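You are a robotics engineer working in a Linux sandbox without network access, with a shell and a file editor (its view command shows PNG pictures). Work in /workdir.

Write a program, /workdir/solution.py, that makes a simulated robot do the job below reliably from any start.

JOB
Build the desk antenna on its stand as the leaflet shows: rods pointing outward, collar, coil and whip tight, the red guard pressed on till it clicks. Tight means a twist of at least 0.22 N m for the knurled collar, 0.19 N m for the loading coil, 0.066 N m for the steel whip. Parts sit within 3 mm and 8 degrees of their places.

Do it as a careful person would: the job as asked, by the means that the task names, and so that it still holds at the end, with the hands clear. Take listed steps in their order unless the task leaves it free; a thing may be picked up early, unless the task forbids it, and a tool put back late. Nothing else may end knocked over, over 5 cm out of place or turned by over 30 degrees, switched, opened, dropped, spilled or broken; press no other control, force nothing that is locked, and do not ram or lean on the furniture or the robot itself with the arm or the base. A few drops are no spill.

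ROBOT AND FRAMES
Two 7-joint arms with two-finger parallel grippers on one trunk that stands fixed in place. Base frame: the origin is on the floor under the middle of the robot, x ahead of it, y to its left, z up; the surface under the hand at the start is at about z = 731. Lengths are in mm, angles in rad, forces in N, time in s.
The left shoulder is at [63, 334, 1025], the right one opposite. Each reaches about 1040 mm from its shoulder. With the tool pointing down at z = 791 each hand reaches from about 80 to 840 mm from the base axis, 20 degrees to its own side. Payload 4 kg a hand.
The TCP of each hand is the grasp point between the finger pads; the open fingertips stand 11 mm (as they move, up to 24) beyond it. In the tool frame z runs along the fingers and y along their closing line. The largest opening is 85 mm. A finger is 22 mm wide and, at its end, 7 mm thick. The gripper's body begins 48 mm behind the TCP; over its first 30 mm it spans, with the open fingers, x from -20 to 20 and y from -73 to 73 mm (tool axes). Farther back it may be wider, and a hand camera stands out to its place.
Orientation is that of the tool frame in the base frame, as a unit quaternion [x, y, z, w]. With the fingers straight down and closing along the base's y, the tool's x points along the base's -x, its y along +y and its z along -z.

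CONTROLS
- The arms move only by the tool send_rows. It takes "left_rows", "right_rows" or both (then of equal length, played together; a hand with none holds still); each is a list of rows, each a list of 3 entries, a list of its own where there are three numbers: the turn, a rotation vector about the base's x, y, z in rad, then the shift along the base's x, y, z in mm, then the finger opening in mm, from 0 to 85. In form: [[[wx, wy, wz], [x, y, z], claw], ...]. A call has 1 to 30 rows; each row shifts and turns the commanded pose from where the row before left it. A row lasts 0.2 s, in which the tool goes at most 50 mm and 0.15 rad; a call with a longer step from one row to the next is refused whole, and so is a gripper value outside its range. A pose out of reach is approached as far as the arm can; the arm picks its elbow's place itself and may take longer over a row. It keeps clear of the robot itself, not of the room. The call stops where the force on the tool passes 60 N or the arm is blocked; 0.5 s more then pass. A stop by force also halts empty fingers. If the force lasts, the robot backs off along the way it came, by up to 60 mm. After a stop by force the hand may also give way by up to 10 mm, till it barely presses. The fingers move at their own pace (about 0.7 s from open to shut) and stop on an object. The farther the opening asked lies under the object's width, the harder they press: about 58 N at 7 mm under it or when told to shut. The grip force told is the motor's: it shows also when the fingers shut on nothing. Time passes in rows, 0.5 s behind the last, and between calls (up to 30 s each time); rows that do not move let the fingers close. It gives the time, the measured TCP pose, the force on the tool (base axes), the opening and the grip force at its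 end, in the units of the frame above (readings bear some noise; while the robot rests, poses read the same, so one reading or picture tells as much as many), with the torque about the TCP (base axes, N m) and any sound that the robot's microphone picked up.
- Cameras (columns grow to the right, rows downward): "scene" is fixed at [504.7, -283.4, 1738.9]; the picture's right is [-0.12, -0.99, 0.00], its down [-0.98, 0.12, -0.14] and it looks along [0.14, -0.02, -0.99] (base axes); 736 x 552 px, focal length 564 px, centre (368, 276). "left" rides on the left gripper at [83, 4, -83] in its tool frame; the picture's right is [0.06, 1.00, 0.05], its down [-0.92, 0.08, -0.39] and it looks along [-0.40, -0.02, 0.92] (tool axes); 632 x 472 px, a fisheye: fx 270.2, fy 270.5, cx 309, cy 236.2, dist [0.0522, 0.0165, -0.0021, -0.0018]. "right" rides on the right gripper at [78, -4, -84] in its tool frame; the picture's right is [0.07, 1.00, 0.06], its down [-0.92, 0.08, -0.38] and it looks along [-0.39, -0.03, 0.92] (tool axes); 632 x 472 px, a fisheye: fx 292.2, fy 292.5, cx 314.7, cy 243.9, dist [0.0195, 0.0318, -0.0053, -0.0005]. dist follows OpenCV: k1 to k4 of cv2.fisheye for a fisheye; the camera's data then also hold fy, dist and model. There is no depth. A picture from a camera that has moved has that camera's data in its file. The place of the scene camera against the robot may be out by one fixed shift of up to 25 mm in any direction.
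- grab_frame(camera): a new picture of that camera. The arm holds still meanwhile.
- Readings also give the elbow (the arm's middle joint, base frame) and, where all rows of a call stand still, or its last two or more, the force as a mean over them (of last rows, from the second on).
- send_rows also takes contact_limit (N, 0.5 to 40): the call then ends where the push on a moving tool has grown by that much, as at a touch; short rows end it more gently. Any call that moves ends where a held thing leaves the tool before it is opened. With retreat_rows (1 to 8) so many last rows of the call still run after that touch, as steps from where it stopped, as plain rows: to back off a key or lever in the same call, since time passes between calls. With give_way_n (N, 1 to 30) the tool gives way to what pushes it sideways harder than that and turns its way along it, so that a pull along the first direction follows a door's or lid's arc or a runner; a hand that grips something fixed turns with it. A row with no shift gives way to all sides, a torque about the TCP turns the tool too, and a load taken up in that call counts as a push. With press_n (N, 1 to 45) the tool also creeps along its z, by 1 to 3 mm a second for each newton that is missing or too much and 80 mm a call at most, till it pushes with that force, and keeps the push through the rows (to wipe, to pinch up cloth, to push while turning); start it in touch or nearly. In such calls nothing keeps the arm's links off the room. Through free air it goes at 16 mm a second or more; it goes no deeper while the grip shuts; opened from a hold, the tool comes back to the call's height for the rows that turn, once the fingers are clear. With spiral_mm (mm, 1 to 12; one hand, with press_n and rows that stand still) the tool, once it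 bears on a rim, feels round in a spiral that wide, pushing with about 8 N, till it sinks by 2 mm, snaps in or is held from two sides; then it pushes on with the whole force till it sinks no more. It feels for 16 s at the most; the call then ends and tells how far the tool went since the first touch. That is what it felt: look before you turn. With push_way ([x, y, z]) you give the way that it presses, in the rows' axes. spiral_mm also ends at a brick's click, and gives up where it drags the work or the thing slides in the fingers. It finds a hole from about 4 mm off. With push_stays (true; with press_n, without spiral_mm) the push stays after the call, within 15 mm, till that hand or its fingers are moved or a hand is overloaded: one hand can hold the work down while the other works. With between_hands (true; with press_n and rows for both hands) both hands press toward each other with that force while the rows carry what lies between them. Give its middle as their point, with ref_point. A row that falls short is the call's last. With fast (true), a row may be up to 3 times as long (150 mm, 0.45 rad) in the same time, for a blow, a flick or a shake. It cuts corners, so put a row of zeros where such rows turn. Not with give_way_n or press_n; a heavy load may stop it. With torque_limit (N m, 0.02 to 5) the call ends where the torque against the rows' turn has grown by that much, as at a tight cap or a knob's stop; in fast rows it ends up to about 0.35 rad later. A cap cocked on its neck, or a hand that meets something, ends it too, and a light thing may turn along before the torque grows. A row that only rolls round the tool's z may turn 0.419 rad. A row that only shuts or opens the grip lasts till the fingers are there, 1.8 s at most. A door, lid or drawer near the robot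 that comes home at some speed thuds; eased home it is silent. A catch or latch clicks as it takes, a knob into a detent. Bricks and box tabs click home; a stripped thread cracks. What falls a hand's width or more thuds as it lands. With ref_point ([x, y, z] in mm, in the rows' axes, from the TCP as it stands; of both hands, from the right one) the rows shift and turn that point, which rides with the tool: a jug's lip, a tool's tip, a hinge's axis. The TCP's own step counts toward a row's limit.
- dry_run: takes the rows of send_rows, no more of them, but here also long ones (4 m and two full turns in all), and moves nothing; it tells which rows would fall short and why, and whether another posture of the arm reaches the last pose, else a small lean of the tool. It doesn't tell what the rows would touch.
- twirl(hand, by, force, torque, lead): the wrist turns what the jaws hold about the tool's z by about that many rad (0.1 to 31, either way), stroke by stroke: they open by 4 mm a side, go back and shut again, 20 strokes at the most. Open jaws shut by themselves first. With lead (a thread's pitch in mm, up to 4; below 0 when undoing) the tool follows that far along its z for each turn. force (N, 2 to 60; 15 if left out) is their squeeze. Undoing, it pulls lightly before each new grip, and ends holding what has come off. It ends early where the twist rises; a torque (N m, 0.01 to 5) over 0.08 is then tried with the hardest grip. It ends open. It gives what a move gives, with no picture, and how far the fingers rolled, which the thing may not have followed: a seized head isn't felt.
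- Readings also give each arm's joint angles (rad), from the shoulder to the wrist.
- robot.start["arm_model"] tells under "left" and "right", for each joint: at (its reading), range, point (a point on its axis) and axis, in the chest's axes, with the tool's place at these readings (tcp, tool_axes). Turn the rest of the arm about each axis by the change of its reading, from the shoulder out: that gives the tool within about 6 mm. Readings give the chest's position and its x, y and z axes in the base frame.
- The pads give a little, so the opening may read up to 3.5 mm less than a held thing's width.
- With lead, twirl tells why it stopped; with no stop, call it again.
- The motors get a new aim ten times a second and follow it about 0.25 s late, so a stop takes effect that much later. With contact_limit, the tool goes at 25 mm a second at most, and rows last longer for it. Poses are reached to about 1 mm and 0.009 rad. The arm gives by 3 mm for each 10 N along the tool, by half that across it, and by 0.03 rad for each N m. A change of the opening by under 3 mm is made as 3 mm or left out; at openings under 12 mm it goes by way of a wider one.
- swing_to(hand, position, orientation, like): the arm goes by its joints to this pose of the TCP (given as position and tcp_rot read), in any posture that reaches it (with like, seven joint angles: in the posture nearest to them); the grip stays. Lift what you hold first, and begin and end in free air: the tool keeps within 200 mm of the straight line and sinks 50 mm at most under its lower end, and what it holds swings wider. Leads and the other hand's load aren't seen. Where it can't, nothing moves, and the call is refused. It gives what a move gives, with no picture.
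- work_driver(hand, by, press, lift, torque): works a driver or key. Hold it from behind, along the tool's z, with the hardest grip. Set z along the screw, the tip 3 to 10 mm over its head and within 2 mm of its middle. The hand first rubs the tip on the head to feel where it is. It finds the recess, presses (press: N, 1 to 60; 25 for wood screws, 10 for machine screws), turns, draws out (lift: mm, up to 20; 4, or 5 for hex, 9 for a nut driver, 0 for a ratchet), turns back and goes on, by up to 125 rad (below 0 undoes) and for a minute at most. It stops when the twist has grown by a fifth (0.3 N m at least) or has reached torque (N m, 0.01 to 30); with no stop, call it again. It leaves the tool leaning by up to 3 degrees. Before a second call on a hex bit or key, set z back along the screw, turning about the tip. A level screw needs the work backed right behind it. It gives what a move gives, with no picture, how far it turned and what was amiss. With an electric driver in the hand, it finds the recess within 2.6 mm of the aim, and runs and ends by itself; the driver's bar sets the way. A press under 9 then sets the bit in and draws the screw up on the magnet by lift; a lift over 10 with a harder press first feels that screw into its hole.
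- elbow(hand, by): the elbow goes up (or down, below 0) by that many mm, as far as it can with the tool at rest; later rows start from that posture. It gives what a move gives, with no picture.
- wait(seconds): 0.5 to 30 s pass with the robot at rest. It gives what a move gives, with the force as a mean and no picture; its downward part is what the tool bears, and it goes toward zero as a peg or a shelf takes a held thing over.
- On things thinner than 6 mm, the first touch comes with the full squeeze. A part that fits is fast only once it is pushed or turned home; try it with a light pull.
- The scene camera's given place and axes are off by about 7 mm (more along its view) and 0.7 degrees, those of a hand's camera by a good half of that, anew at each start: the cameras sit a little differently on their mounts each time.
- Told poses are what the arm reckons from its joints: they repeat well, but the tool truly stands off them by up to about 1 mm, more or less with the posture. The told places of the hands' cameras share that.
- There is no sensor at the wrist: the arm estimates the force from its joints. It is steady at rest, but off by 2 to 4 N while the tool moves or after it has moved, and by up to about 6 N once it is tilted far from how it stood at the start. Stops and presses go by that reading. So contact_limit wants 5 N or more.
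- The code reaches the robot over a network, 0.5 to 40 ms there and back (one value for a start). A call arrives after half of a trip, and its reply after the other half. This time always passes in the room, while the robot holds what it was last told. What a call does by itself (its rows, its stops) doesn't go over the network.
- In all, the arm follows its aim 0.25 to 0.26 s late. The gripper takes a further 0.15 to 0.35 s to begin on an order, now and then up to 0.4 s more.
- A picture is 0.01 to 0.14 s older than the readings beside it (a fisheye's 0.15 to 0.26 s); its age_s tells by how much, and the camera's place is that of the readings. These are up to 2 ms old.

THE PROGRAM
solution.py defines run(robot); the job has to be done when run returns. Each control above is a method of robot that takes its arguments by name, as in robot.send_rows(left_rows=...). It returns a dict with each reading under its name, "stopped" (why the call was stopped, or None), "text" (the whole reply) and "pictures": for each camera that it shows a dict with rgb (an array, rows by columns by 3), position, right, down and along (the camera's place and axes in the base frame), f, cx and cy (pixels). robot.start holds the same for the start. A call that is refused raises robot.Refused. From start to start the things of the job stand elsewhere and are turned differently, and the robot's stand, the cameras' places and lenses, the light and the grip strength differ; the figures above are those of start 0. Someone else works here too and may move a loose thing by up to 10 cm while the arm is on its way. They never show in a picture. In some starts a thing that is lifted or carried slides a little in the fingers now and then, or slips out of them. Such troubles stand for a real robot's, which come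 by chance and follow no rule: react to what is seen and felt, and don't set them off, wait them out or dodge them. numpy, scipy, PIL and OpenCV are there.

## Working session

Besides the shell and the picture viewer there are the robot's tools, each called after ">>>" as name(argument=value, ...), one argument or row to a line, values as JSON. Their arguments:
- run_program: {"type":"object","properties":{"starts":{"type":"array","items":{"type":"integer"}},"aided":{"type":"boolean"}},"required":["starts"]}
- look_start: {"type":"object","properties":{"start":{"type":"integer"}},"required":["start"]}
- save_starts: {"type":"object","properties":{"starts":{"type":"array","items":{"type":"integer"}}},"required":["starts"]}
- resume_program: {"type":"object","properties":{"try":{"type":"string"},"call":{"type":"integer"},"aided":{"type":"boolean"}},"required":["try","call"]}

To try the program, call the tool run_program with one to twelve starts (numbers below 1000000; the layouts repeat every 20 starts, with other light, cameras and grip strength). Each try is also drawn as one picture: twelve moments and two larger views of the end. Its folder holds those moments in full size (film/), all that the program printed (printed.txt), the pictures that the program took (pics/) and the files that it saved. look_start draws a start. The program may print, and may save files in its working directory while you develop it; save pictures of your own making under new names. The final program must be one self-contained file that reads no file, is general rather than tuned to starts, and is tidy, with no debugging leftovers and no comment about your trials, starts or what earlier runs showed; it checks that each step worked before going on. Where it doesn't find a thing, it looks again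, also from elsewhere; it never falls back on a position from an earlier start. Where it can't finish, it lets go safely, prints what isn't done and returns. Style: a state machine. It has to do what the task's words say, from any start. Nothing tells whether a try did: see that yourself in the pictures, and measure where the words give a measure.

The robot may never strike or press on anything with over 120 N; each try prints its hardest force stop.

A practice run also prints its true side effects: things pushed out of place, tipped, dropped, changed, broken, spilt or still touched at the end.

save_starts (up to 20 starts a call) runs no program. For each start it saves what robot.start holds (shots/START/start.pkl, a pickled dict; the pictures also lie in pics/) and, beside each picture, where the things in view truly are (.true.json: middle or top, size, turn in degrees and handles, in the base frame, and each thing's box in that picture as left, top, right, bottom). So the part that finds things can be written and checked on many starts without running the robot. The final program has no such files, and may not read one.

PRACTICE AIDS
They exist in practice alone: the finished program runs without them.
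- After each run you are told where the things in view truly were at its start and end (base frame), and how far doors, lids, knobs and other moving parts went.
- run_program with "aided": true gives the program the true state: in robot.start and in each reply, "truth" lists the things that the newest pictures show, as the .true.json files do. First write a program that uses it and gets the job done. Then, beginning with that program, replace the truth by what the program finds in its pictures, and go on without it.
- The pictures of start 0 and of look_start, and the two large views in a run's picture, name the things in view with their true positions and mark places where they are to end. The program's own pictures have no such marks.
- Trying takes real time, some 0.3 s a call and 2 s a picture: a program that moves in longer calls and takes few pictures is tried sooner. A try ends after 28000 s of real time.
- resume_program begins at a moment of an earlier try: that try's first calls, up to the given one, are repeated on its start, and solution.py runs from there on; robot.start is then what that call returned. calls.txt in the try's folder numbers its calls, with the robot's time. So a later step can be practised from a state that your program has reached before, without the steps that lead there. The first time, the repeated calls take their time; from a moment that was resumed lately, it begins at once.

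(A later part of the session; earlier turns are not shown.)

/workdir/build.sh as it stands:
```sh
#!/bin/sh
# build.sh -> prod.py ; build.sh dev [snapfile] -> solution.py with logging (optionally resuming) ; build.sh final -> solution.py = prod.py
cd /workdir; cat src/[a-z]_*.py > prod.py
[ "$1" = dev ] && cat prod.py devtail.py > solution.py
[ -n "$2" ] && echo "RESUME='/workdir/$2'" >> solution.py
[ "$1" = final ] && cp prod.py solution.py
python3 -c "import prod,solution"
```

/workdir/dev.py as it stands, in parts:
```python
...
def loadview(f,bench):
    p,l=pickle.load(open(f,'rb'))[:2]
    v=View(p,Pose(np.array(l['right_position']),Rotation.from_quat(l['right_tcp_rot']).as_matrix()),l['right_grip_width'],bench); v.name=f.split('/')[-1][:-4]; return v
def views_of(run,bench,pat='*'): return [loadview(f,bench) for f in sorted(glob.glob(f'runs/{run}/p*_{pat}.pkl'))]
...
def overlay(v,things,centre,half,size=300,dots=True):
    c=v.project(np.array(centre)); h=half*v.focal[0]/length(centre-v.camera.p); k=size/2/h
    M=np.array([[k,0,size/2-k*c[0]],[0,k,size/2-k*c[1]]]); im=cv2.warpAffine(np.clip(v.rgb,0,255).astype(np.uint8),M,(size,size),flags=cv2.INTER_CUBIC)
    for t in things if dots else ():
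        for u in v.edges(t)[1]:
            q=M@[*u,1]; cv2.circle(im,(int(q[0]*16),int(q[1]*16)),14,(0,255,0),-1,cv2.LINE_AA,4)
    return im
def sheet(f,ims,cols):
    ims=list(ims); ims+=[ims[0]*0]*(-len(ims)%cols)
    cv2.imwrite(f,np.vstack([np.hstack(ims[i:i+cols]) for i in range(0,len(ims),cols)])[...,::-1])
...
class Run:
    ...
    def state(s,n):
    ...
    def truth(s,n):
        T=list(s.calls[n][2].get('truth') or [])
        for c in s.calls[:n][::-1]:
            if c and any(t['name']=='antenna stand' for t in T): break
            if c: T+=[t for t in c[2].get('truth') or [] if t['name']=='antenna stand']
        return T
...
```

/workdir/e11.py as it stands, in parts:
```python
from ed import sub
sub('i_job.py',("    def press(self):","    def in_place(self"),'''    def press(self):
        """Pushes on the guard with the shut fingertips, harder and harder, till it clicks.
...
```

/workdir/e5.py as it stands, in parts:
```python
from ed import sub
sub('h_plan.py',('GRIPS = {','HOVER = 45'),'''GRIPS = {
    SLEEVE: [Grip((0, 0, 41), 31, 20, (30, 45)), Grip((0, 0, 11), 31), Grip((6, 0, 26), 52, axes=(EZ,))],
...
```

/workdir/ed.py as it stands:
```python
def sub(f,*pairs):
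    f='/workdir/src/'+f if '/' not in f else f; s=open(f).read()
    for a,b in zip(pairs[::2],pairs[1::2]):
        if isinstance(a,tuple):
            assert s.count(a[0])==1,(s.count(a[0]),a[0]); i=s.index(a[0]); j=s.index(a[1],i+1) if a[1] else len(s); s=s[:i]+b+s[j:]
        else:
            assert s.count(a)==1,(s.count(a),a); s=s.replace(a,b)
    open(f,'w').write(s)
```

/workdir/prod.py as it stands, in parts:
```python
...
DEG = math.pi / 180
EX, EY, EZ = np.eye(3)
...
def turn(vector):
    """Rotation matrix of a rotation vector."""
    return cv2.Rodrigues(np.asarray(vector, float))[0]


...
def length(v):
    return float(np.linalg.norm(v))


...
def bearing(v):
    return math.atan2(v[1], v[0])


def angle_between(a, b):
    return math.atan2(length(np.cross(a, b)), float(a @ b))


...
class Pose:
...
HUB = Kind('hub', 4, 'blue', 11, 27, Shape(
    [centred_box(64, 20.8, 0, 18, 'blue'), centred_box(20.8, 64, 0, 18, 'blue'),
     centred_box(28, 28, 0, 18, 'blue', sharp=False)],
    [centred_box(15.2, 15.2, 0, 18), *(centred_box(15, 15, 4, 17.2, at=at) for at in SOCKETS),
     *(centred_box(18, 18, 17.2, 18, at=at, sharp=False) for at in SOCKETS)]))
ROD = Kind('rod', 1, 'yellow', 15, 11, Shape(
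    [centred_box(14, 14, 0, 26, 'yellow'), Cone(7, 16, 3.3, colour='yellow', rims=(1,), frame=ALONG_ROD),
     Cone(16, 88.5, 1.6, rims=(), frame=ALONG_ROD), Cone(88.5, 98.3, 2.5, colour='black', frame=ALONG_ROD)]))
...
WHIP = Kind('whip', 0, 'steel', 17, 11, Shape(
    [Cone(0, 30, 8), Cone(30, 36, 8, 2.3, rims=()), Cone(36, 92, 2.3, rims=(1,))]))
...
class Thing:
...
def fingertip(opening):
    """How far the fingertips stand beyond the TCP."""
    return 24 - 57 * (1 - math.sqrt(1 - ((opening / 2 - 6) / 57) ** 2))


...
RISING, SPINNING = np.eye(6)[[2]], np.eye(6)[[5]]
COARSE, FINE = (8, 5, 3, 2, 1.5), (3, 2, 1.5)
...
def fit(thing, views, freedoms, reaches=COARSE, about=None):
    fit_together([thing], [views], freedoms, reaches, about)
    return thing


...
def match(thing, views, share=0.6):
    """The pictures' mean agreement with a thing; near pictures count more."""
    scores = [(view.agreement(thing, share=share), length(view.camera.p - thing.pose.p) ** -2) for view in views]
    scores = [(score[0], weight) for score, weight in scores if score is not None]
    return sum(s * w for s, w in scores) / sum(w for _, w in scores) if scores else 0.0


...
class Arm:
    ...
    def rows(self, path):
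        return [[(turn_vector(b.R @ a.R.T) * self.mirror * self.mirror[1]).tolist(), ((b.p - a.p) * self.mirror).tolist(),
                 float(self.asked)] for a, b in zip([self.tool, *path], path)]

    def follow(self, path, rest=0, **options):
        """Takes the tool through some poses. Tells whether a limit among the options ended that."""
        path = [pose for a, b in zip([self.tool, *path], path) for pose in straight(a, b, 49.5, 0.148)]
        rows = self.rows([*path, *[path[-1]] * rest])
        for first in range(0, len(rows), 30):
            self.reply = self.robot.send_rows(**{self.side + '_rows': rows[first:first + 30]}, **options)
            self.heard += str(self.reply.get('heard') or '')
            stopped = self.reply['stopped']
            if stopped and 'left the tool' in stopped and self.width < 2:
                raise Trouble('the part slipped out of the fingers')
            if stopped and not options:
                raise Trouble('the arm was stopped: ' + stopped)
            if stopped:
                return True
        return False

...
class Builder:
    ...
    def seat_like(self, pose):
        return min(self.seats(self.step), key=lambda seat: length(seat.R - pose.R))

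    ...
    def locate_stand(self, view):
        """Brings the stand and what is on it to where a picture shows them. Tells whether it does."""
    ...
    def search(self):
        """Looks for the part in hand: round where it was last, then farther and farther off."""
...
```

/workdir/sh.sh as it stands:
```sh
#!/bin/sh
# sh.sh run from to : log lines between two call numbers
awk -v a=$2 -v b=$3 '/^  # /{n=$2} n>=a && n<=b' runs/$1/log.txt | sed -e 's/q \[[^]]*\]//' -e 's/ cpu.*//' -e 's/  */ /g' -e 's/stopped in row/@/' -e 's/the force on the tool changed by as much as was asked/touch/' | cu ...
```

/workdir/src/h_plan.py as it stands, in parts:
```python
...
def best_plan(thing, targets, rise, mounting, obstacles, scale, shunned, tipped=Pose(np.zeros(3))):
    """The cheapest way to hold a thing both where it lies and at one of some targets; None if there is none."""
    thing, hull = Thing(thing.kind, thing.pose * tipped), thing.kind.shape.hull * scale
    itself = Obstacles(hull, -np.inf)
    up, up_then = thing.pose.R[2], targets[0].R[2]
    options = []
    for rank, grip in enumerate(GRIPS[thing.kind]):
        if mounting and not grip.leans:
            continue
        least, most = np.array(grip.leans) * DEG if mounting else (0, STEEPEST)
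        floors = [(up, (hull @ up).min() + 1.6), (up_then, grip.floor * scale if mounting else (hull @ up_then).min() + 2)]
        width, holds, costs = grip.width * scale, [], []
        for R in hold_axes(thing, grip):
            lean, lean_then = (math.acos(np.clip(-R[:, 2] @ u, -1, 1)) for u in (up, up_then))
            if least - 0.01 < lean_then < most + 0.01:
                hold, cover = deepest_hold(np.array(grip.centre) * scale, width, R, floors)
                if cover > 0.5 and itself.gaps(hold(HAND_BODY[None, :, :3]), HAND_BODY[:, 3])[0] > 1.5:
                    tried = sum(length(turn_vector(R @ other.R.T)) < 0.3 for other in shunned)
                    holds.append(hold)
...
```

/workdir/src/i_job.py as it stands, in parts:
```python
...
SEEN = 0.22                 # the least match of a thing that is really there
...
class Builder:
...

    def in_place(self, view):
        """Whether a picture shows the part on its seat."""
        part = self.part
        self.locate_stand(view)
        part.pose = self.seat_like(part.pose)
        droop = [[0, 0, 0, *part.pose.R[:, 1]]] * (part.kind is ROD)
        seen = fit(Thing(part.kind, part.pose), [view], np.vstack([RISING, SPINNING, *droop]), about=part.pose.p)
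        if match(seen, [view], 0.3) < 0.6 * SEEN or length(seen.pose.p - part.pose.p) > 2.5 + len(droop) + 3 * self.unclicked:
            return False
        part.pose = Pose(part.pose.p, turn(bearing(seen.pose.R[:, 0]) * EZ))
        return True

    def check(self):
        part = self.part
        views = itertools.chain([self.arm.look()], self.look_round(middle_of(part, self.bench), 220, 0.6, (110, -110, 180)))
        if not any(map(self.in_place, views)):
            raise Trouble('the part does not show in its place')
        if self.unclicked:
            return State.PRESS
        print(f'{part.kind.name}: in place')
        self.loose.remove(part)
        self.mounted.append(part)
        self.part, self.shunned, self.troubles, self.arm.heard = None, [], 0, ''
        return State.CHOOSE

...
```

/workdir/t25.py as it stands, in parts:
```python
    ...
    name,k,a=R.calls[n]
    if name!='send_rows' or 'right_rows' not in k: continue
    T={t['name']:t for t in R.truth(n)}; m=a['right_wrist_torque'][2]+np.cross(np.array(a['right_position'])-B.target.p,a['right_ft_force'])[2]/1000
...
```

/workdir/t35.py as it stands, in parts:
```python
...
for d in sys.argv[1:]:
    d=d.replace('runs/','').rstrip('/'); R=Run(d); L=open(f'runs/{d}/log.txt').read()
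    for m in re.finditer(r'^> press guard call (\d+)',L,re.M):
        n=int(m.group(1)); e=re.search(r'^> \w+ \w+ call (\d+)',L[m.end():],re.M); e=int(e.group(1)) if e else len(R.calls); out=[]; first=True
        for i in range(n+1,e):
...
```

>>> resume_program(
  try="023_start10",
  call=753,
  aided=true,
)

```text
start 10: the program ran to its end; ended at 1212 s after 28 calls; force stops 0; side effects: none; picture: runs/025_start10/film.png
truly, at the start (base frame, mm): antenna stand middle [464.0, -380.0, 817.0], turned 147.0 degrees; copper sleeve middle [428.0, -472.0, 763.0], turned -37.0 degrees; cross hub middle [581.0, -433.0, 746.0], turned -23.0 degrees; radial rod middle [683.0, -310.0, 750.0], turned -109.0 degrees; radial rod middle [628.0, -548.0, 750.0], turned -20.0 degrees; radial rod middle [711.0, -425.0, 750.0], turned 136.0 degrees; radial rod middle [515.0, -725.0, 750.0], turned -167.0 degrees; clamp disc middle [440.0, -37.0, 744.0], turned 148.0 degrees; insulator middle [501.0, -211.0, 746.0], turned -37.0 degrees; knurled collar middle [543.0, -195.0, 744.0], turned 121.0 degrees; loading coil middle [687.0, -196.0, 750.0], turned -54.0 degrees; steel whip middle [601.0, -654.0, 789.0], turned -133.0 degrees; tip guard middle [586.0, -360.0, 744.0], turned 124.0 degrees; training pack middle [624.0, 5.0, 783.0], turned -54.0 degrees; radial holder middle [483.0, -607.0, 746.0], turned -91.0 degrees; power supply middle [482.0, 181.0, 754.0], turned -148.0 degrees
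truly, at the end (base frame, mm): antenna stand middle [463.0, -378.0, 817.0], turned 148.0 degrees; copper sleeve middle [463.0, -379.0, 785.0], turned 36.0 degrees; cross hub middle [463.0, -379.0, 821.0], turned -32.0 degrees; radial rod middle [428.0, -436.0, 829.0], turned -122.0 degrees; radial rod middle [519.0, -416.0, 829.0], turned -34.0 degrees; radial rod middle [499.0, -323.0, 829.0], turned 58.0 degrees; radial rod middle [407.0, -344.0, 829.0], turned 148.0 degrees; clamp disc middle [462.0, -379.0, 849.0], turned -21.0 degrees; insulator middle [463.0, -379.0, 879.0], turned 174.0 degrees; knurled collar middle [463.0, -378.0, 863.0], turned 26.0 degrees; loading coil middle [463.0, -378.0, 913.0], turned 113.0 degrees; steel whip middle [463.0, -378.0, 976.0], turned 46.0 degrees; tip guard middle [463.0, -378.0, 1021.0], turned -124.0 degrees; radial holder middle [483.0, -607.0, 746.0], turned -91.0 degrees; whip holder middle [601.0, -654.0, 746.0], turned -103.0 degrees; cooling fan middle [601.0, 228.0, 757.0], turned -117.0 degrees
The antenna is built.
```

```bash
cd /workdir; python3 t35.py runs/025*; W=110 ./sh.sh 025_start10 757 772 | sed 's/T .* |//'; grep -v '^  #' runs/023_start1/log.txt | grep -n 'whip' | grep -v '^[0-9]*:> \|= screw\|match' | cut -c1-140 | head -40
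```

```text
025 10 L8 (-1.0,-1.0) z1031 7/t0/0.0 15/t0/0.3 23/t1/0.5 32/t1/0.6 38/t0/1.6!
 # 757 1182.5 1 [ 469.4 -379.4 1062.7] F [ 0.1 -0.1 0.7] T 0.19 w 0.0 64 
 # 758 1183.6 3 [ 469.6 -379.5 1057.7] F [0.7 0.6 0.4] T 0.14 w 0.0 64 
 # 759 1184.8 3 [ 469.4 -379.7 1056.2] F [0.1 1.1 3.3] T 0.15 w 0.0 70 
 # 760 1185.9 3 [ 469.5 -379.7 1056.1] F [-0.1 1.1 6.9] T 0.15 w 0.0 70 
 # 761 1187.1 3 [ 469.8 -379.7 1055.9] F [-1. 1. 12.] T 0.17 w 0.0 70 
 # 762 1188.2 3 [ 469.5 -379.8 1055.8] F [ 0.6 1.2 14.7] T 0.14 w 0.0 70 
 # 763 1189.4 3 [ 469.7 -379.6 1055.8] F [-0.4 0.5 18.1] T 0.18 w 0.0 70 
 # 764 1190.5 3 [ 469.7 -379.7 1055.7] F [-0.8 1. 23.2] T 0.15 w 0.0 70 
 # 765 1192.3 6 press_n=26 [ 469.5 -379.5 1055.7] F [-0.3 0.4 26.1] T 0.16 w 0.0 70 
 # 766 1194.0 6 press_n=30 [ 469.6 -379.6 1055.6] F [-0.5 0.9 31.5] T 0.17 w 0.0 71 
 # 767 1195.8 6 press_n=34 [ 469.7 -380.1 1055.3] F [ 0. 0.7 33.8] T 0.19 w 0.0 70 
 # 768 1197.5 6 press_n=38 [ 469.1 -379.5 1054.6] F [-0.9 -0.9 38. ] T 0.18 w 0.0 70 {'heard': 'snap'} 
 # 769 1198.3 1 contact=40 [ 468.6 -379.3 1055. ] F [ 3.1 -1.7 27.1] T 0.07 w 0.0 70 
 # 770 1199.1 1 contact=40 [ 468.6 -379.4 1055. ] F [ 3.5 -1.3 19.5] T 0.06 w 0.0 70 
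 # 771 1199.9 1 contact=40 [ 468.7 -379.5 1055.2] F [ 4.2 -0.4 9.7] T 0.05 w 0.0 70 
 # 772 1200.7 1 contact=40 [ 466.6 -378.8 1056.2] F [1.3 0.9 0.1] T -0.04 w 0.0 64 
8:= find [ 8.6  0.7 -2.2] 741.7 1.069 yaw 8.3 stan[ 686 -423]0.52 hub[ 454 -203]0.45 slee[ 545 -357]0.71 coll[ 640 -236]0.63 rod[ 495 -842]0
248:= choose whip [ 678.1 -731.5  748.1] mount=True cost 2.3 lean 20>20 open+16
258:! SLID whip call 534 [ -95.1 -129.  -268.3] t90
259:whip, carry: the part slipped out of the fingers
272:= settle_pose whip 0.07 [ 243.3 -568.5  797.5] [10. -0.  0.]
275:= settle_pose whip 0.03 [ 239.8 -729.1  853.4] [ 9.8  0.  -1.7]
279:= settle_pose whip 0.48 [  548.  -1064.4   750.2] [10. -0. -0.]
282:= search [  548.  -1064.4   750.2] up [10. -0. -0.] whip[-0.9 -0.9  0.2] y-104 t90
284:= choose whip [  548.  -1064.4   750.2] mount=True cost 5.2 lean 55>35 open+16
294:! SLID whip call 602 [  25.4  -14.7 -179.8] t90
295:whip, carry: the part slipped out of the fingers
299:= settle_pose whip 0.47 [  574.4 -1069.1   750.2] [10.  0. -0.]
302:= search [  574.4 -1069.1   750.2] up [10.  0. -0.] whip[-0.7 -0.5  0.2] y-94 t90
304:= choose whip [  574.4 -1069.1   750.2] mount=False cost 27.2 lean 42>50 open+16
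313:! SLID whip call 630 [  6.2 -10.  -43.9] t90
314:whip, set_down: the part slipped out of the fingers
318:= settle_pose whip 0.45 [  548.1 -1026.1   750.2] [10.  0. -0.]
321:= search [  548.1 -1026.1   750.2] up [10.  0. -0.] whip[-1.  -1.   0.2] y-94 t90
323:= choose whip [  548.1 -1026.1   750.2] mount=True cost 6.6 lean 55>35 open+16
333:! SLID whip call 659 [ -76.4  -84.5 -265.2] t90
334:whip, carry: the part slipped out of the fingers
338:= settle_pose whip 0.39 [ 575.4 -599.9  750.2] [10.  0. -0.]
341:= search [ 575.4 -599.9  750.2] up [10.  0. -0.] whip[-0.4 -0.5  0.2] y171 t90
343:= choose whip [ 575.4 -599.9  750.2] mount=False cost 19.9 lean 25>65 open+16
355:= choose whip [ 456.5 -511.8  741.7] mount=True cost 0.7 lean 20>20 open+16
409:whip: in place
```

```bash
cd /workdir; cat > t36.py <<'E'
from dev import *
import re
from collections import Counter
picks=Counter()
for d in sys.argv[1:]:
    d=d.replace('runs/','').rstrip('/')
    if not os.path.exists(f'runs/{d}/log.txt'): continue
    R=Run(d); L=open(f'runs/{d}/log.txt').read(); inj=[int(x) for x in re.findall(r'INJECTED DROP \w+ call (\d+)',L)]
    for n,c in enumerate(R.calls):
        if c and 'left the tool' in str(c[2].get('stopped')) and not any(abs(n-i)<3 for i in inj):
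            B=R.state(n); rows=c[1].get('right_rows'); m=re.search(r'row (\d+)',c[2]['stopped']); i=int(m.group(1)) if m else 0
            prev=[x[2] for x in R.calls[:n] if x and 'right_position' in x[2]][-1]
            h=B.plan.hold; tip=h(fingertip(B.plan.width)*EZ)
            print(d[:3],d[9:],B.part.kind.name,n,f'row {i}/{len(rows)}','steps',[round(length(r[1])) for r in rows[max(0,i-4):i]],f"w {prev['right_grip_width']}/{B.plan.width:.1f} g{prev['right_grip_force']:.0f} ->{c[2]['right_grip_width']} tip {tip.round()} ax {angle_between(-h.R[:,2],EZ)/DEG:.0f}")
E
python3 t36.py runs/01[3-9]* runs/02* | cut -c1-150; grep -h "left the tool" runs/023_start1/log.txt | head -1 | cut -c1-300
```

```text
013 3 rod 181 row 8/28 steps [18, 18, 18, 18] w 13.3/13.3 g30 ->0.0 tip [ 4.  0. 17.] ax 10
019 3 rod 177 row 6/16 steps [11, 11, 22, 22] w 13.6/13.3 g30 ->0.0 tip [-4.  0.  5.] ax 15
019 4 guard 79 row 26/27 steps [10, 20, 20, 0] w 14.4/14.2 g89 ->0.0 tip [-2. -0.  2.] ax 75
019 4 rod 278 row 4/4 steps [11, 11, 11, 11] w 14.4/14.2 g89 ->0.0 tip [ 5.  0. 18.] ax 10
019 9 disc 205 row 1/17 steps [23] w 50.0/51.5 g2 ->0.0 tip [0. 0. 2.] ax 0
019 9 coil 566 row 23/29 steps [0, 0, 0, 0] w 24.5/24.5 g19 ->17.7 tip [ 0.  0. 12.] ax 0
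020 3 rod 161 row 4/4 steps [11, 11, 11, 11] w 13.3/13.3 g30 ->0.0 tip [ 5.  0. 16.] ax 5
021 3 coil 539 row 25/29 steps [0, 0, 0, 0] w 24.8/24.4 g21 ->18.4 tip [ 0.  0. 12.] ax 0
021 3 whip 653 row 11/25 steps [23, 23, 23, 23] w 14.8/15.2 g30 ->0.0 tip [ 3.  1. 13.] ax 15
022 3 whip 672 row 8/30 steps [10, 10, 10, 10] w 15.6/15.2 g30 ->0.0 tip [ 3.  0. 16.] ax 35
023 1 whip 534 row 17/27 steps [22, 23, 23, 23] w 17.3/17.1 g50 ->0.0 tip [ 2. -3. 16.] ax 20
023 1 whip 602 row 5/30 steps [28, 28, 28, 28] w 16.7/17.1 g50 ->0.0 tip [ 2.  0. 19.] ax 35
023 1 whip 630 row 6/26 steps [10, 10, 10, 17] w 4.8/4.9 g47 ->0.0 tip [ 4.  1. 80.] ax 50
023 1 whip 659 row 27/30 steps [25, 25, 25, 25] w 16.7/17.1 g50 ->0.0 tip [ 2.  0. 19.] ax 35
023 10 rod 171 row 9/26 steps [19, 19, 19, 19] w 14.1/13.8 g81 ->0.0 tip [-3.  0. 21.] ax 30
023 5 coil 417 row 17/30 steps [3, 3, 3, 3] w 23.9/24.0 g30 ->0.0 tip [-6.  0. 16.] ax 65
023 8 coil 499 row 24/30 steps [1, 1, 1, 1] w 24.1/23.6 g50 ->0.0 tip [-3.  0. 15.] ax 50
  # 534 887.6 27 [ 680.2 -572.  1009.6] F [ 0.  -0.5  0.8] T 0.28 w 0.0 37 q [-0.2  0.   1.5  0.8] stopped in row 17 : the held thing left the tool {'heard': 'thud, thud'} | z740 y76 t90
```

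```bash
cd /workdir && grep -B14 -A12 'sleeve, check' runs/023_start11/log.txt | grep -v '^  #\|^> ' | cut -c1-130; echo; grep -B3 -A14 'no longer' runs/023_start[68]/log.txt -h | grep -v '^  #\|^> ' | cut -c1-130; grep -B12 'fingers shut to' runs/023_start8/log.txt | sed -e 's/q \[[^]]*\]//; s/  */ /g' | cut -c1-130
```

```text
= locate_stand True [ 678.8 -481.9  741. ] stan[-0.2  1.1 -0.2] y177 t0 
   match in_place sleeve 0.33
= locate_stand True [ 678.3 -482.5  741. ] stan[-0.7  0.5 -0.2] y177 t0 
   match in_place sleeve 0.26
= locate_stand True [ 678.4 -482.7  741. ] stan[-0.6  0.3 -0.2] y177 t0 
   match in_place sleeve 0.29
= locate_stand True [ 678.5 -482.5  741. ] stan[-0.5  0.5 -0.2] y177 t0 
   match in_place sleeve 0.25
sleeve, check: the part does not show in its place

   match pick guard 0.0
guard, pick: the guard is no longer where it was
   match look_alike guard 0.0
--
   match pick sleeve 0.0
sleeve, pick: the sleeve is no longer where it was
   match look_alike sleeve 0.0
 # 892 pic
= locate_stand True [ 719.9 -559.6 742.4] stan[-0.1 0.4 -0.3] y-170 t0 
 match in_place coil 0.54
coil: in place
> choose whip call 892 cpu 118 wall 1554
= choose whip [ 688.6 -728.3 747.9] mount=True cost 2.5 lean 20>20 open+16
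> pick whip call 892 cpu 119 wall 1555
 # 894 1169.0 17 [ 684.4 -728. 828.4] F [-2.9 -1. 0.3] T -0.15 w 30.2 0 
 # 895 pic
 match pick whip 0.56
 # 896 1171.5 10 contact=8 [ 684.4 -728.4 783.3] F [-2.8 -1.3 -0.8] T -0.03 w 30.2 0 
 # 897 1172.6 1 [ 684.1 -728.8 783.3] F [-3.5 -1.9 -0.7] T -0.05 w 20.9 50 
whip, pick: the fingers shut to 21 mm instead of 15
```

```bash
cd /workdir && n=$(grep -B3 'sleeve, check' runs/023_start11/log.txt | grep '^  #' | tail -1 | awk '{print $2}'); W=135 ./sh.sh 023_start11 $((n-19)) $((n-10)); W=135 ./sh.sh 023_start11 $((n+1)) $((n+45)) | grep -v '^ #\|^> '; cat > t37.py <<'E'
from dev import *
R=Run('023_start8'); B=R.state(894); h=B.plan.hold; print(B.scale,h.p,h.R.round(2),[h([x,0,fingertip(21)]).round(1) for x in(-11,11)])
print([t for t in R.truth(897) if 'whip' in t['name']])
E
python3 t37.py;  W=135 ./sh.sh 023_start8 898 935 | grep  'choose\|search\| w 1[0-9]'| head -8
```

```text
 # 134 257.8 30 [ 649.3 -490.6 1001.4] F [-0.1 0.7 -4. ] T -0.02 w 33.1 66 | z943 y39 t11
 # 135 260.0 8 [ 675.2 -487.2 976.7] F [ 0.5 0.7 -2.8] T 0.16 w 33.1 67 | z923 y59 t0
 # 136 pic
= update_hold [-0. -0. -0.6] slee[-0.5 -0.2 -0.1] y59 t0
= locate_stand True [ 678.3 -482. 741. ] stan[-0.7 1. -0.2] y177 t0 
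 # 137 260.8 1 [ 675.1 -487.2 976.7] F [ 0.6 0.8 -2.9] T 0.13 w 33.1 66 | z923 y59 t0
> insert sleeve call 137
 # 138 267.4 30 contact=7 [ 675.5 -486.6 887. ] F [ 0.5 0.2 -2.3] T 0.21 w 33.1 66 | z833 y59 t0
 # 139 273.9 30 contact=7 [ 675.6 -487. 818.2] F [ 2.1 -0.2 0. ] T 0.2 w 33.1 67 | z764 y59 t0
 # 140 274.8 2 contact=7 [ 675.7 -487. 818.2] F [1.4 0. 3.5] T 0.25 w 33.1 66 | z764 y59 t0
= lower above 0.5 [ 679. -482. 764.8]
> release sleeve call 140
 # 141 276.8 1 [ 675.5 -486.9 818.2] F [ 2.6 0. -1.4] T 0.24 w 47.2 0 
 # 142 279.7 12 [ 675.1 -486.9 974.9] F [ 1.3 0.8 -2.3] T 0.1 w 47.2 0 
= release stan[-0.7 1. -0.2] y177 t0
> check sleeve call 142
= settle_pose sleeve 0.33 [ 678.6 -481.1 764.5] [-0. -0. 10.]
= examine True
= search [ 678.5 -482.5 765.9] up [ 0. 0. 10.] slee[-0.5 -0.5 1.5] y59 t0
= choose sleeve [ 678.5 -482.5 765.9] mount=True cost 1.7 lean 30>30 open+16
 match pick sleeve 0.34
= lower above 1.5 [ 678.6 -481.8 765.9]
= release stan[-0.5 0.5 -0.2] y177 t0
= locate_stand True [ 678.7 -482.8 741. ] stan[-0.3 0.2 -0.2] y177 t0 
 match in_place sleeve 0.33
= locate_stand True [ 678.6 -482.4 741. ] stan[-0.4 0.6 -0.2] y177 t0 
 match in_place sleeve 0.26
= locate_stand True [ 678.5 -482.3 741. ] stan[-0.5 0.7 -0.2] y177 t0 
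 match in_place sleeve 0.4
sleeve: in place
= choose hub [ 623. -172.9 741. ] mount=True cost 1.6 lean 30>30 open+16
0.9199140539997711 [-4.44  0.   35.2 ] [[ 0.94 -0.    0.34]
 [-0.   -1.   -0.  ]
 [ 0.34  0.   -0.94]] [array([-6.6,  0. ,  9.1]), array([14. , -0. , 16.6])]
[{'name': 'steel whip', 'centre': [689.0, -728.0, 791.0], 'size': [15.0, 15.0, 85.0], 'yaw': -61.0, 'tilt': 0, 'foot_top_z': [748.0, 833.0]}, {'name': 'whip holder', 'centre': [689.0, -729.0, 751.0], 'size': [45.0, 45.0, 17.0], 'yaw': -87.0, 'tilt': 0, 'foot_top_z': [742.0, 759.0]}]
> search whip call 899
= search [ 688.4 -728.4 749.1] up [ 0. -0. 10.] whip[-0.6 0.6 0.4] y-61 t0
> choose whip call 914
= choose whip [ 688.4 -728.4 749.1] mount=True cost 2.8 lean 15>15 open+16
 # 920 1204.2 1 [ 688.3 -726. 785. ] F [-1.6 0. 3.4] T -0.02 w 14.4 49 
 # 922 1205.5 4 [ 688.3 -726.1 828.7] F [-1.2 -0.7 -1.5] T -0.01 w 14.4 49 | z791 y-61 t0
 # 925 1211.0 22 [ 716.4 -560.1 976. ] F [-1.1 -1.3 0.4] T -0.19 w 14.4 49 | z937 y26 t0
 # 927 1212.1 1 [ 715.2 -561. 974.5] F [-1.6 -1.8 0.6] T -0.1 w 14.4 49 | z936 y26 t0
```

```bash
cd /workdir; python3 - <<'E'
from ed import sub
sub('h_plan.py',"""    options = []
    for rank, grip""","""    foot = (hull @ up).min() + 13.5 * scale * (thing.kind is WHIP and up[2] > 0.9)      # over the rim of its holder
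    options = []
    for rank, grip""","floors = [(up, (hull @ up).min() + 1.6),","floors = [(up, foot + 1.6),")
E
./build.sh; grep -h 'match .*whip holder' runs/023_start{1,5,8,11}/log.txt | awk '$2!="<lambda>"{printf "%s ", $NF} END{print ""}' | cut -c1-400; cat > t38.py <<'E'
from dev import *
import re
res={}
for d in sys.argv[1:]:
    d=d.replace('runs/','').rstrip('/'); R=Run(d); L=open(f'runs/{d}/log.txt').read()
    for m in re.finditer(r'^> check (\w+) call (\d+)',L,re.M):
        n=int(m.group(2)); e=int(re.search(r'^> \w+ \w+ call (\d+)',L[m.end():],re.M).group(1)); B=R.state(n); part=B.part; out=[]
        if m.group(1)=='guard': continue
        for i in [i for i in R.pics if n<i<=e]:
            view=R.view(i,B.bench); B.locate_stand(view); part.pose=B.seat_like(part.pose)
            droop = [[0, 0, 0, *part.pose.R[:, 1]]] * (part.kind is ROD)
            seen = fit(Thing(part.kind, part.pose), [view], np.vstack([RISING, SPINNING, *droop]), about=part.pose.p)
            out.append(f'{(seen.pose.p-part.pose.p)[2]:.1f}/{100*match(seen,[view],.3):.0f}')
        res.setdefault(m.group(1),[]).append('>'.join(out))
for k,v in res.items(): print(k,*v)
E
python3 t38.py runs/023*
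```

```text
0.36 0.27 0.11 0.11 0.08 0.07 0.0 0.0 0.0 0.0 0.0 0.0 0.0 0.0 0.0 0.0 0.0 0.0 0.01 0.0 0.0 0.0 0.0 0.0 0.0 0.0 0.0 0.0 0.0 0.0 0.0 0.41 0.27 0.07 0.08 0.09 0.09 0.41 0.28 0.08 0.09 0.1 0.1 0.38 0.36 0.14 0.14 0.13 0.13 
sleeve -1.8/40 -0.2/47 -3.8/33>4.2/26>5.2/29>4.4/25 -10.7/33>3.6/26>1.6/40 -0.4/50 3.0/28>3.7/29>1.3/39 3.6/23>3.3/19>0.4/39 -0.1/47 -2.7/45>1.6/35
hub 0.0/42 -0.4/42 -0.6/35 1.1/43 -0.0/39 -0.4/38 0.3/37 -0.2/37
rod -0.9/26 1.1/41 0.8/52 2.2/50 3.1/11>-1.1/28 0.8/37 -2.7/21 0.7/45 0.7/14 0.5/40 2.4/16 1.1/40 -2.7/16 0.3/7>-5.7/16>0.4/14 0.1/16 1.4/39 0.8/46 -0.3/29 -1.7/34 0.3/12>0.5/44 0.7/32 0.5/42 -0.6/13>0.3/40 0.7/42 -0.4/47 0.5/10>3.6/42>-2.0/9>1.8/23 -0.7/21 -0.8/27 -0.2/18 0.3/14 0.0/50 1.3/7>0.2/15
disc -1.2/44 0.9/46 -1.9/35 -0.1/40 0.7/40 1.4/53 1.2/57
collar 0.8/46 1.8/39 1.0/44 -0.5/40 1.5/40 2.0/35 2.4/37
insulator 1.1/42 1.2/58 0.4/53 3.0/45>1.8/60 1.3/36 1.6/45 -0.6/40
coil 0.6/53 0.4/53 1.5/54 0.3/50 1.1/51 1.0/54
whip -0.5/34 0.1/57 5.0/48>0.7/26 1.8/43 1.8/53 0.9/64
```

```bash
cd /workdir && sed -n '/^def overlay/,/^def [a-z]*(/p;/^def sheet/,/^def /p;/^def whole/,$p' dev.py | head -30; sed -n 165,222p src/d_sight.py; sed -n 1,7p src/d_sight.py; grep -n "^COARSE\|^FINE\|^RISING\|^ON_TABLE\|ANYHOW =" src/*.py
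```

```text
def overlay(v,things,centre,half,size=300,dots=True):
    c=v.project(np.array(centre)); h=half*v.focal[0]/length(centre-v.camera.p); k=size/2/h
    M=np.array([[k,0,size/2-k*c[0]],[0,k,size/2-k*c[1]]]); im=cv2.warpAffine(np.clip(v.rgb,0,255).astype(np.uint8),M,(size,size),flags=cv2.INTER_CUBIC)
    for t in things if dots else ():
        for u in v.edges(t)[1]:
            q=M@[*u,1]; cv2.circle(im,(int(q[0]*16),int(q[1]*16)),14,(0,255,0),-1,cv2.LINE_AA,4)
    return im
def sheet(f,ims,cols):
def sheet(f,ims,cols):
    ims=list(ims); ims+=[ims[0]*0]*(-len(ims)%cols)
    cv2.imwrite(f,np.vstack([np.hstack(ims[i:i+cols]) for i in range(0,len(ims),cols)])[...,::-1])
KINDS={k.name:k for k in (*NAMES.values(),HOLDER)}
def cal(n):
def whole(v,things=(),k=1.0):
    im=np.clip(v.rgb,0,255).astype(np.uint8); im=cv2.resize(im,None,fx=k,fy=k,interpolation=cv2.INTER_AREA)
    for t in things:
        for u in v.edges(t)[1]: cv2.circle(im,(int(u[0]*16*k),int(u[1]*16*k)),8,(0,255,0),-1,cv2.LINE_AA,4)
    return im
        plain = (np.ptp(shade, axis=2) < 0.14) & (self.rgb.max(2) > 0.55 * TABLE_GREY) & (self.clear > 0)
        smooth = cv2.erode((plain & (slope < 0.022)).astype(np.uint8), np.ones((5, 5), np.uint8))
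        count, labels = cv2.connectedComponents(smooth, connectivity=4)
        pixels = np.argwhere(smooth[::4, ::4]) * 4
        x, y, _ = self.on_level(pixels[:, ::-1], self.bench.table).T
        areas = 16 * np.bincount(labels[tuple(pixels[within_bench(x, y)].T)], minlength=count)
        return cv2.dilate((areas > 9000)[labels].astype(np.uint8), np.ones((5, 5), np.uint8))

    def agreement(self, thing, shifts=np.zeros((1, 2)), share=0.6):
        """How well the picture shows the thing, for each shift in pixels; None if less than a share of it is in view."""
        shape, eye = thing.kind.shape, self.eye(thing)
        if sample(self.clear, self.project(thing.pose(shape.skin[::9] * self.bench.scale))).mean() < share:
            return None
        _, pixels, normals = self.edges(thing)
        if len(pixels) < 8:
            return None
        doubled = np.stack([normals[:, 0] ** 2 - normals[:, 1] ** 2, 2 * normals[:, 0] * normals[:, 1]], 1)
        score = np.maximum((sample(self.grain, pixels + shifts[:, None]) * doubled).sum(2).mean(1), 0)
        points, colours = shape.faces(eye)
        pixels = self.project(thing.pose(points * self.bench.scale))
        clear = sample(self.clear, pixels) > 0
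        for colour in set(colours[clear]):
            chosen = clear & (colours == colour)
            seen = sample(self.rgb, pixels[chosen] + shifts[:, None])
            score *= (likeness(colour, seen).mean(1) + 0.02) ** (0.7 * chosen.sum() / clear.sum())
        return score


def ramp(value, zero, one):
    return np.clip((value - zero) / (one - zero), 0, 1)


HUES = {'yellow': (78, 25), 'copper': (45, 30), 'wound': (36, 40), 'red': (8, 45), 'blue': (-140, 50)}


def likeness(colour, rgb):
    """How far balanced pixels are of a named colour, from 0 to 1."""
    red, green, blue = np.moveaxis(np.log(rgb + 12), -1, 0)
    chroma, value = np.hypot(red - green, green - blue), rgb.max(-1) / TABLE_GREY
    if colour in HUES:
        hue, spread = HUES[colour]
        off = wrap(np.arctan2(green - blue, red - green) - hue * DEG) / (spread * DEG)
        return ramp(chroma, 0.15, 0.45) * np.exp(-off ** 4)
    shade = {'black': ramp(value, 0.75, 0.5), 'grey': ramp(value, 0.25, 0.45) * ramp(value, 1.05, 0.8),
             'pale': ramp(value, 0.4, 1.0), 'steel': ramp(red - blue + ramp(value, 1.2, 3), 0.02, 0.08) * ramp(value, 0.3, 0.55)}
    return ramp(chroma, 0.4, 0.2) * shade[colour]


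# ---------------------------------------------------------------- fitting models to pictures

ON_TABLE = np.eye(6)[[0, 1, 5]]     # freedoms as rows of shift and turn
UPRIGHT = np.eye(6)[[0, 1, 2, 5]]
ANYHOW = np.eye(6)
RISING, SPINNING = np.eye(6)[[2]], np.eye(6)[[5]]
COARSE, FINE = (8, 5, 3, 2, 1.5), (3, 2, 1.5)


def edge_terms(view, thing, reach):

# ---------------------------------------------------------------- pictures

TABLE_GREY = 160.0                      # pictures are balanced so that the table has this grey
BENCH_X, BENCH_Y = (250, 960), (-1050, 170)


src/d_sight.py:215:ON_TABLE = np.eye(6)[[0, 1, 5]]     # freedoms as rows of shift and turn
src/d_sight.py:217:ANYHOW = np.eye(6)
src/d_sight.py:218:RISING, SPINNING = np.eye(6)[[2]], np.eye(6)[[5]]
src/d_sight.py:219:COARSE, FINE = (8, 5, 3, 2, 1.5), (3, 2, 1.5)
```

```bash
cd /workdir && cat > t39.py <<'E'
from dev import *
import re
ims=[]
for d in sys.argv[1:]:
    d=d.replace('runs/','').rstrip('/'); R=Run(d); L=open(f'runs/{d}/log.txt').read()
    for m in re.finditer(r'^> check (rod|sleeve) call (\d+)',L,re.M):
        n=int(m.group(2)); e=int(re.search(r'^> \w+ \w+ call (\d+)',L[m.end():],re.M).group(1)); B=R.state(n); part=B.part
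        for i in [i for i in R.pics if n<i<=e][:2]:
            view=R.view(i,B.bench); B.locate_stand(view); part.pose=B.seat_like(part.pose)
            droop = [[0, 0, 0, *part.pose.R[:, 1]]] * (part.kind is ROD)
            seen = fit(Thing(part.kind, part.pose), [view], np.vstack([RISING, SPINNING, *droop]), about=part.pose.p)
            if match(seen,[view],.3)<.125 or abs((seen.pose.p-part.pose.p)[2])>3.65: ims.append(overlay(view,[seen],part.pose([30*(part.kind is ROD),0,25]),70 if part.kind is ROD else 45,240))
sheet('v/c1.png',ims[:10],5)
E
python3 t39.py runs/023*
```

```text
(no output)
```

View /workdir/v/c1.png

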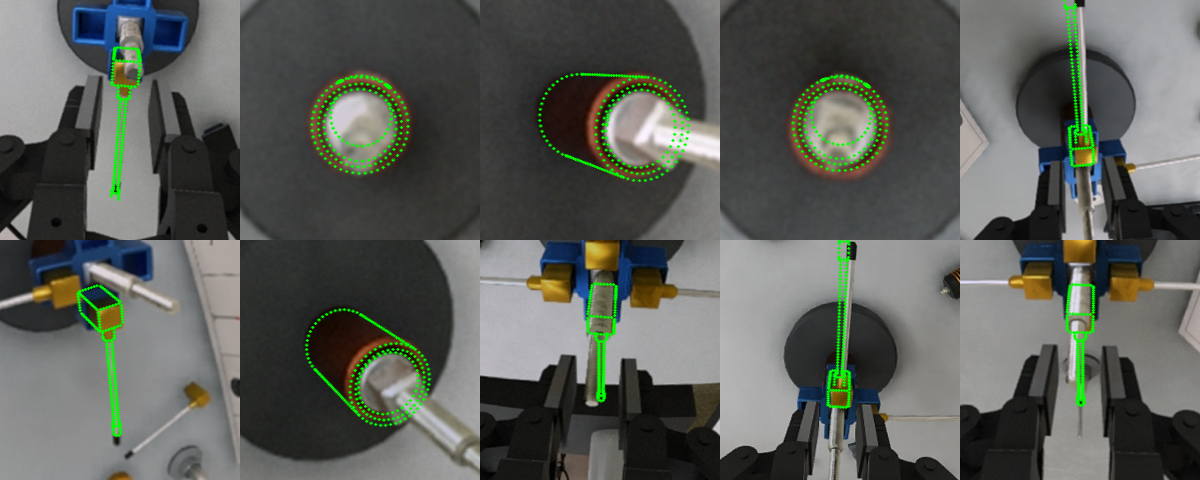

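```bash
cd /workdir && python3 - <<'E'
from ed import sub
sub('i_job.py',("    def in_place(self","    def check(self"),'''    def in_place(self, view):
        """Whether a picture shows the part on its seat, rather than over it or not at all."""
        part = self.part
        self.locate_stand(view)
        seat = self.seat_like(part.pose)
        yaws, droops = (np.arange(-5, 6), (0, 2, 4)) if part.kind is ROD else (np.arange(-4, 5, 2) * (part.kind is HUB), (0,))

        def best(heights):
            options = [Thing(part.kind, seat * Pose(height * EZ, turn(DEG * np.array([0, droop, yaw]))))
                       for height, droop, yaw in itertools.product(heights, droops, set(yaws))]
            return max(((match(thing, [view], 0.3), thing) for thing in options), key=lambda pair: pair[0])

        score, seen = best(range(-1, 3 + 3 * self.unclicked))
        if score < max(0.6 * SEEN, 0.7 * best(range(4, 16, 2))[0]):
            return False
        part.pose = Pose(seat.p, turn(bearing(fit(seen, [view], SPINNING, FINE, seat.p).pose.R[:, 0]) * EZ))
        return True

''')
E
./build.sh; cat > t38.py <<'E'
from dev import *
import re,prod
res={}
for d in sys.argv[1:]:
    d=d.replace('runs/','').rstrip('/'); R=Run(d); L=open(f'runs/{d}/log.txt').read()
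    for m in re.finditer(r'^> check (\w+) call (\d+)',L,re.M):
        n=int(m.group(2)); e=int(re.search(r'^> \w+ \w+ call (\d+)',L[m.end():],re.M).group(1)); B=R.state(n); part=B.part; out=[]
        B.arm.heard='snap'*('snap' in L[:m.start()])
        for i in [i for i in R.pics if n<i<=e]:
            view=R.view(i,B.bench); rec=[]
            def mm(t,v,*a):
                r=match(t,v,*a)
                if a==(0.3,): rec.append((round((t.pose.p-B.seat_like(t.pose).p)[2]),r))
                return r
            prod.match=mm; t=time.time(); ok=B.in_place(view); t=time.time()-t
            lo=max((x for x in rec if x[0]<3+3*B.unclicked),key=lambda x:x[1]); hi=max((x for x in rec if x[0]>=4),key=lambda x:x[1])
            out.append(f'{100*lo[1]:.0f}/{100*hi[1]:.0f}'+'X'*(not ok))
            if ok: break
        res.setdefault(m.group(1),[round(t,1)]).append('>'.join(out))
for k,v in res.items(): print(k,*v)
E
python3 t38.py runs/023*
```

```text
sleeve 0.1 40/39 47/32 34/34 37/39 51/50 32/25 30/22 47/35 47/46
hub 0.5 41/23 41/22 34/17 43/26 39/32 38/32 37/19 35/17
rod 0.5 26/18 40/37 50/48 43/36 17/10 36/34 19/16 37/41 41/36 39/35 17/16 41/37 12/15X 23/21 40/37 38/37 40/32 25/16 34/27 13/12 26/22 41/32 14/9 39/36 35/32 20/17 22/15 27/20 22/9 14/10 50/45 7/7X>15/12
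disc 0.3 44/32 46/30 35/27 39/21 40/24 53/28 57/45
collar 0.3 45/29 39/28 44/30 39/23 40/30 35/26 39/29
insulator 0.3 42/32 57/33 52/34 47/45 36/21 47/30 40/31
coil 0.3 52/36 53/35 54/47 49/34 51/38 54/41
whip 0.3 34/29 60/58 44/48 43/42 53/51 64/59
guard 0.2 68/39 56/63 74/40 62/62 66/66 69/69 66/66 65/64 58/17 47/64 36/37 55/55 54/40 64/62 30/10 63/22
```

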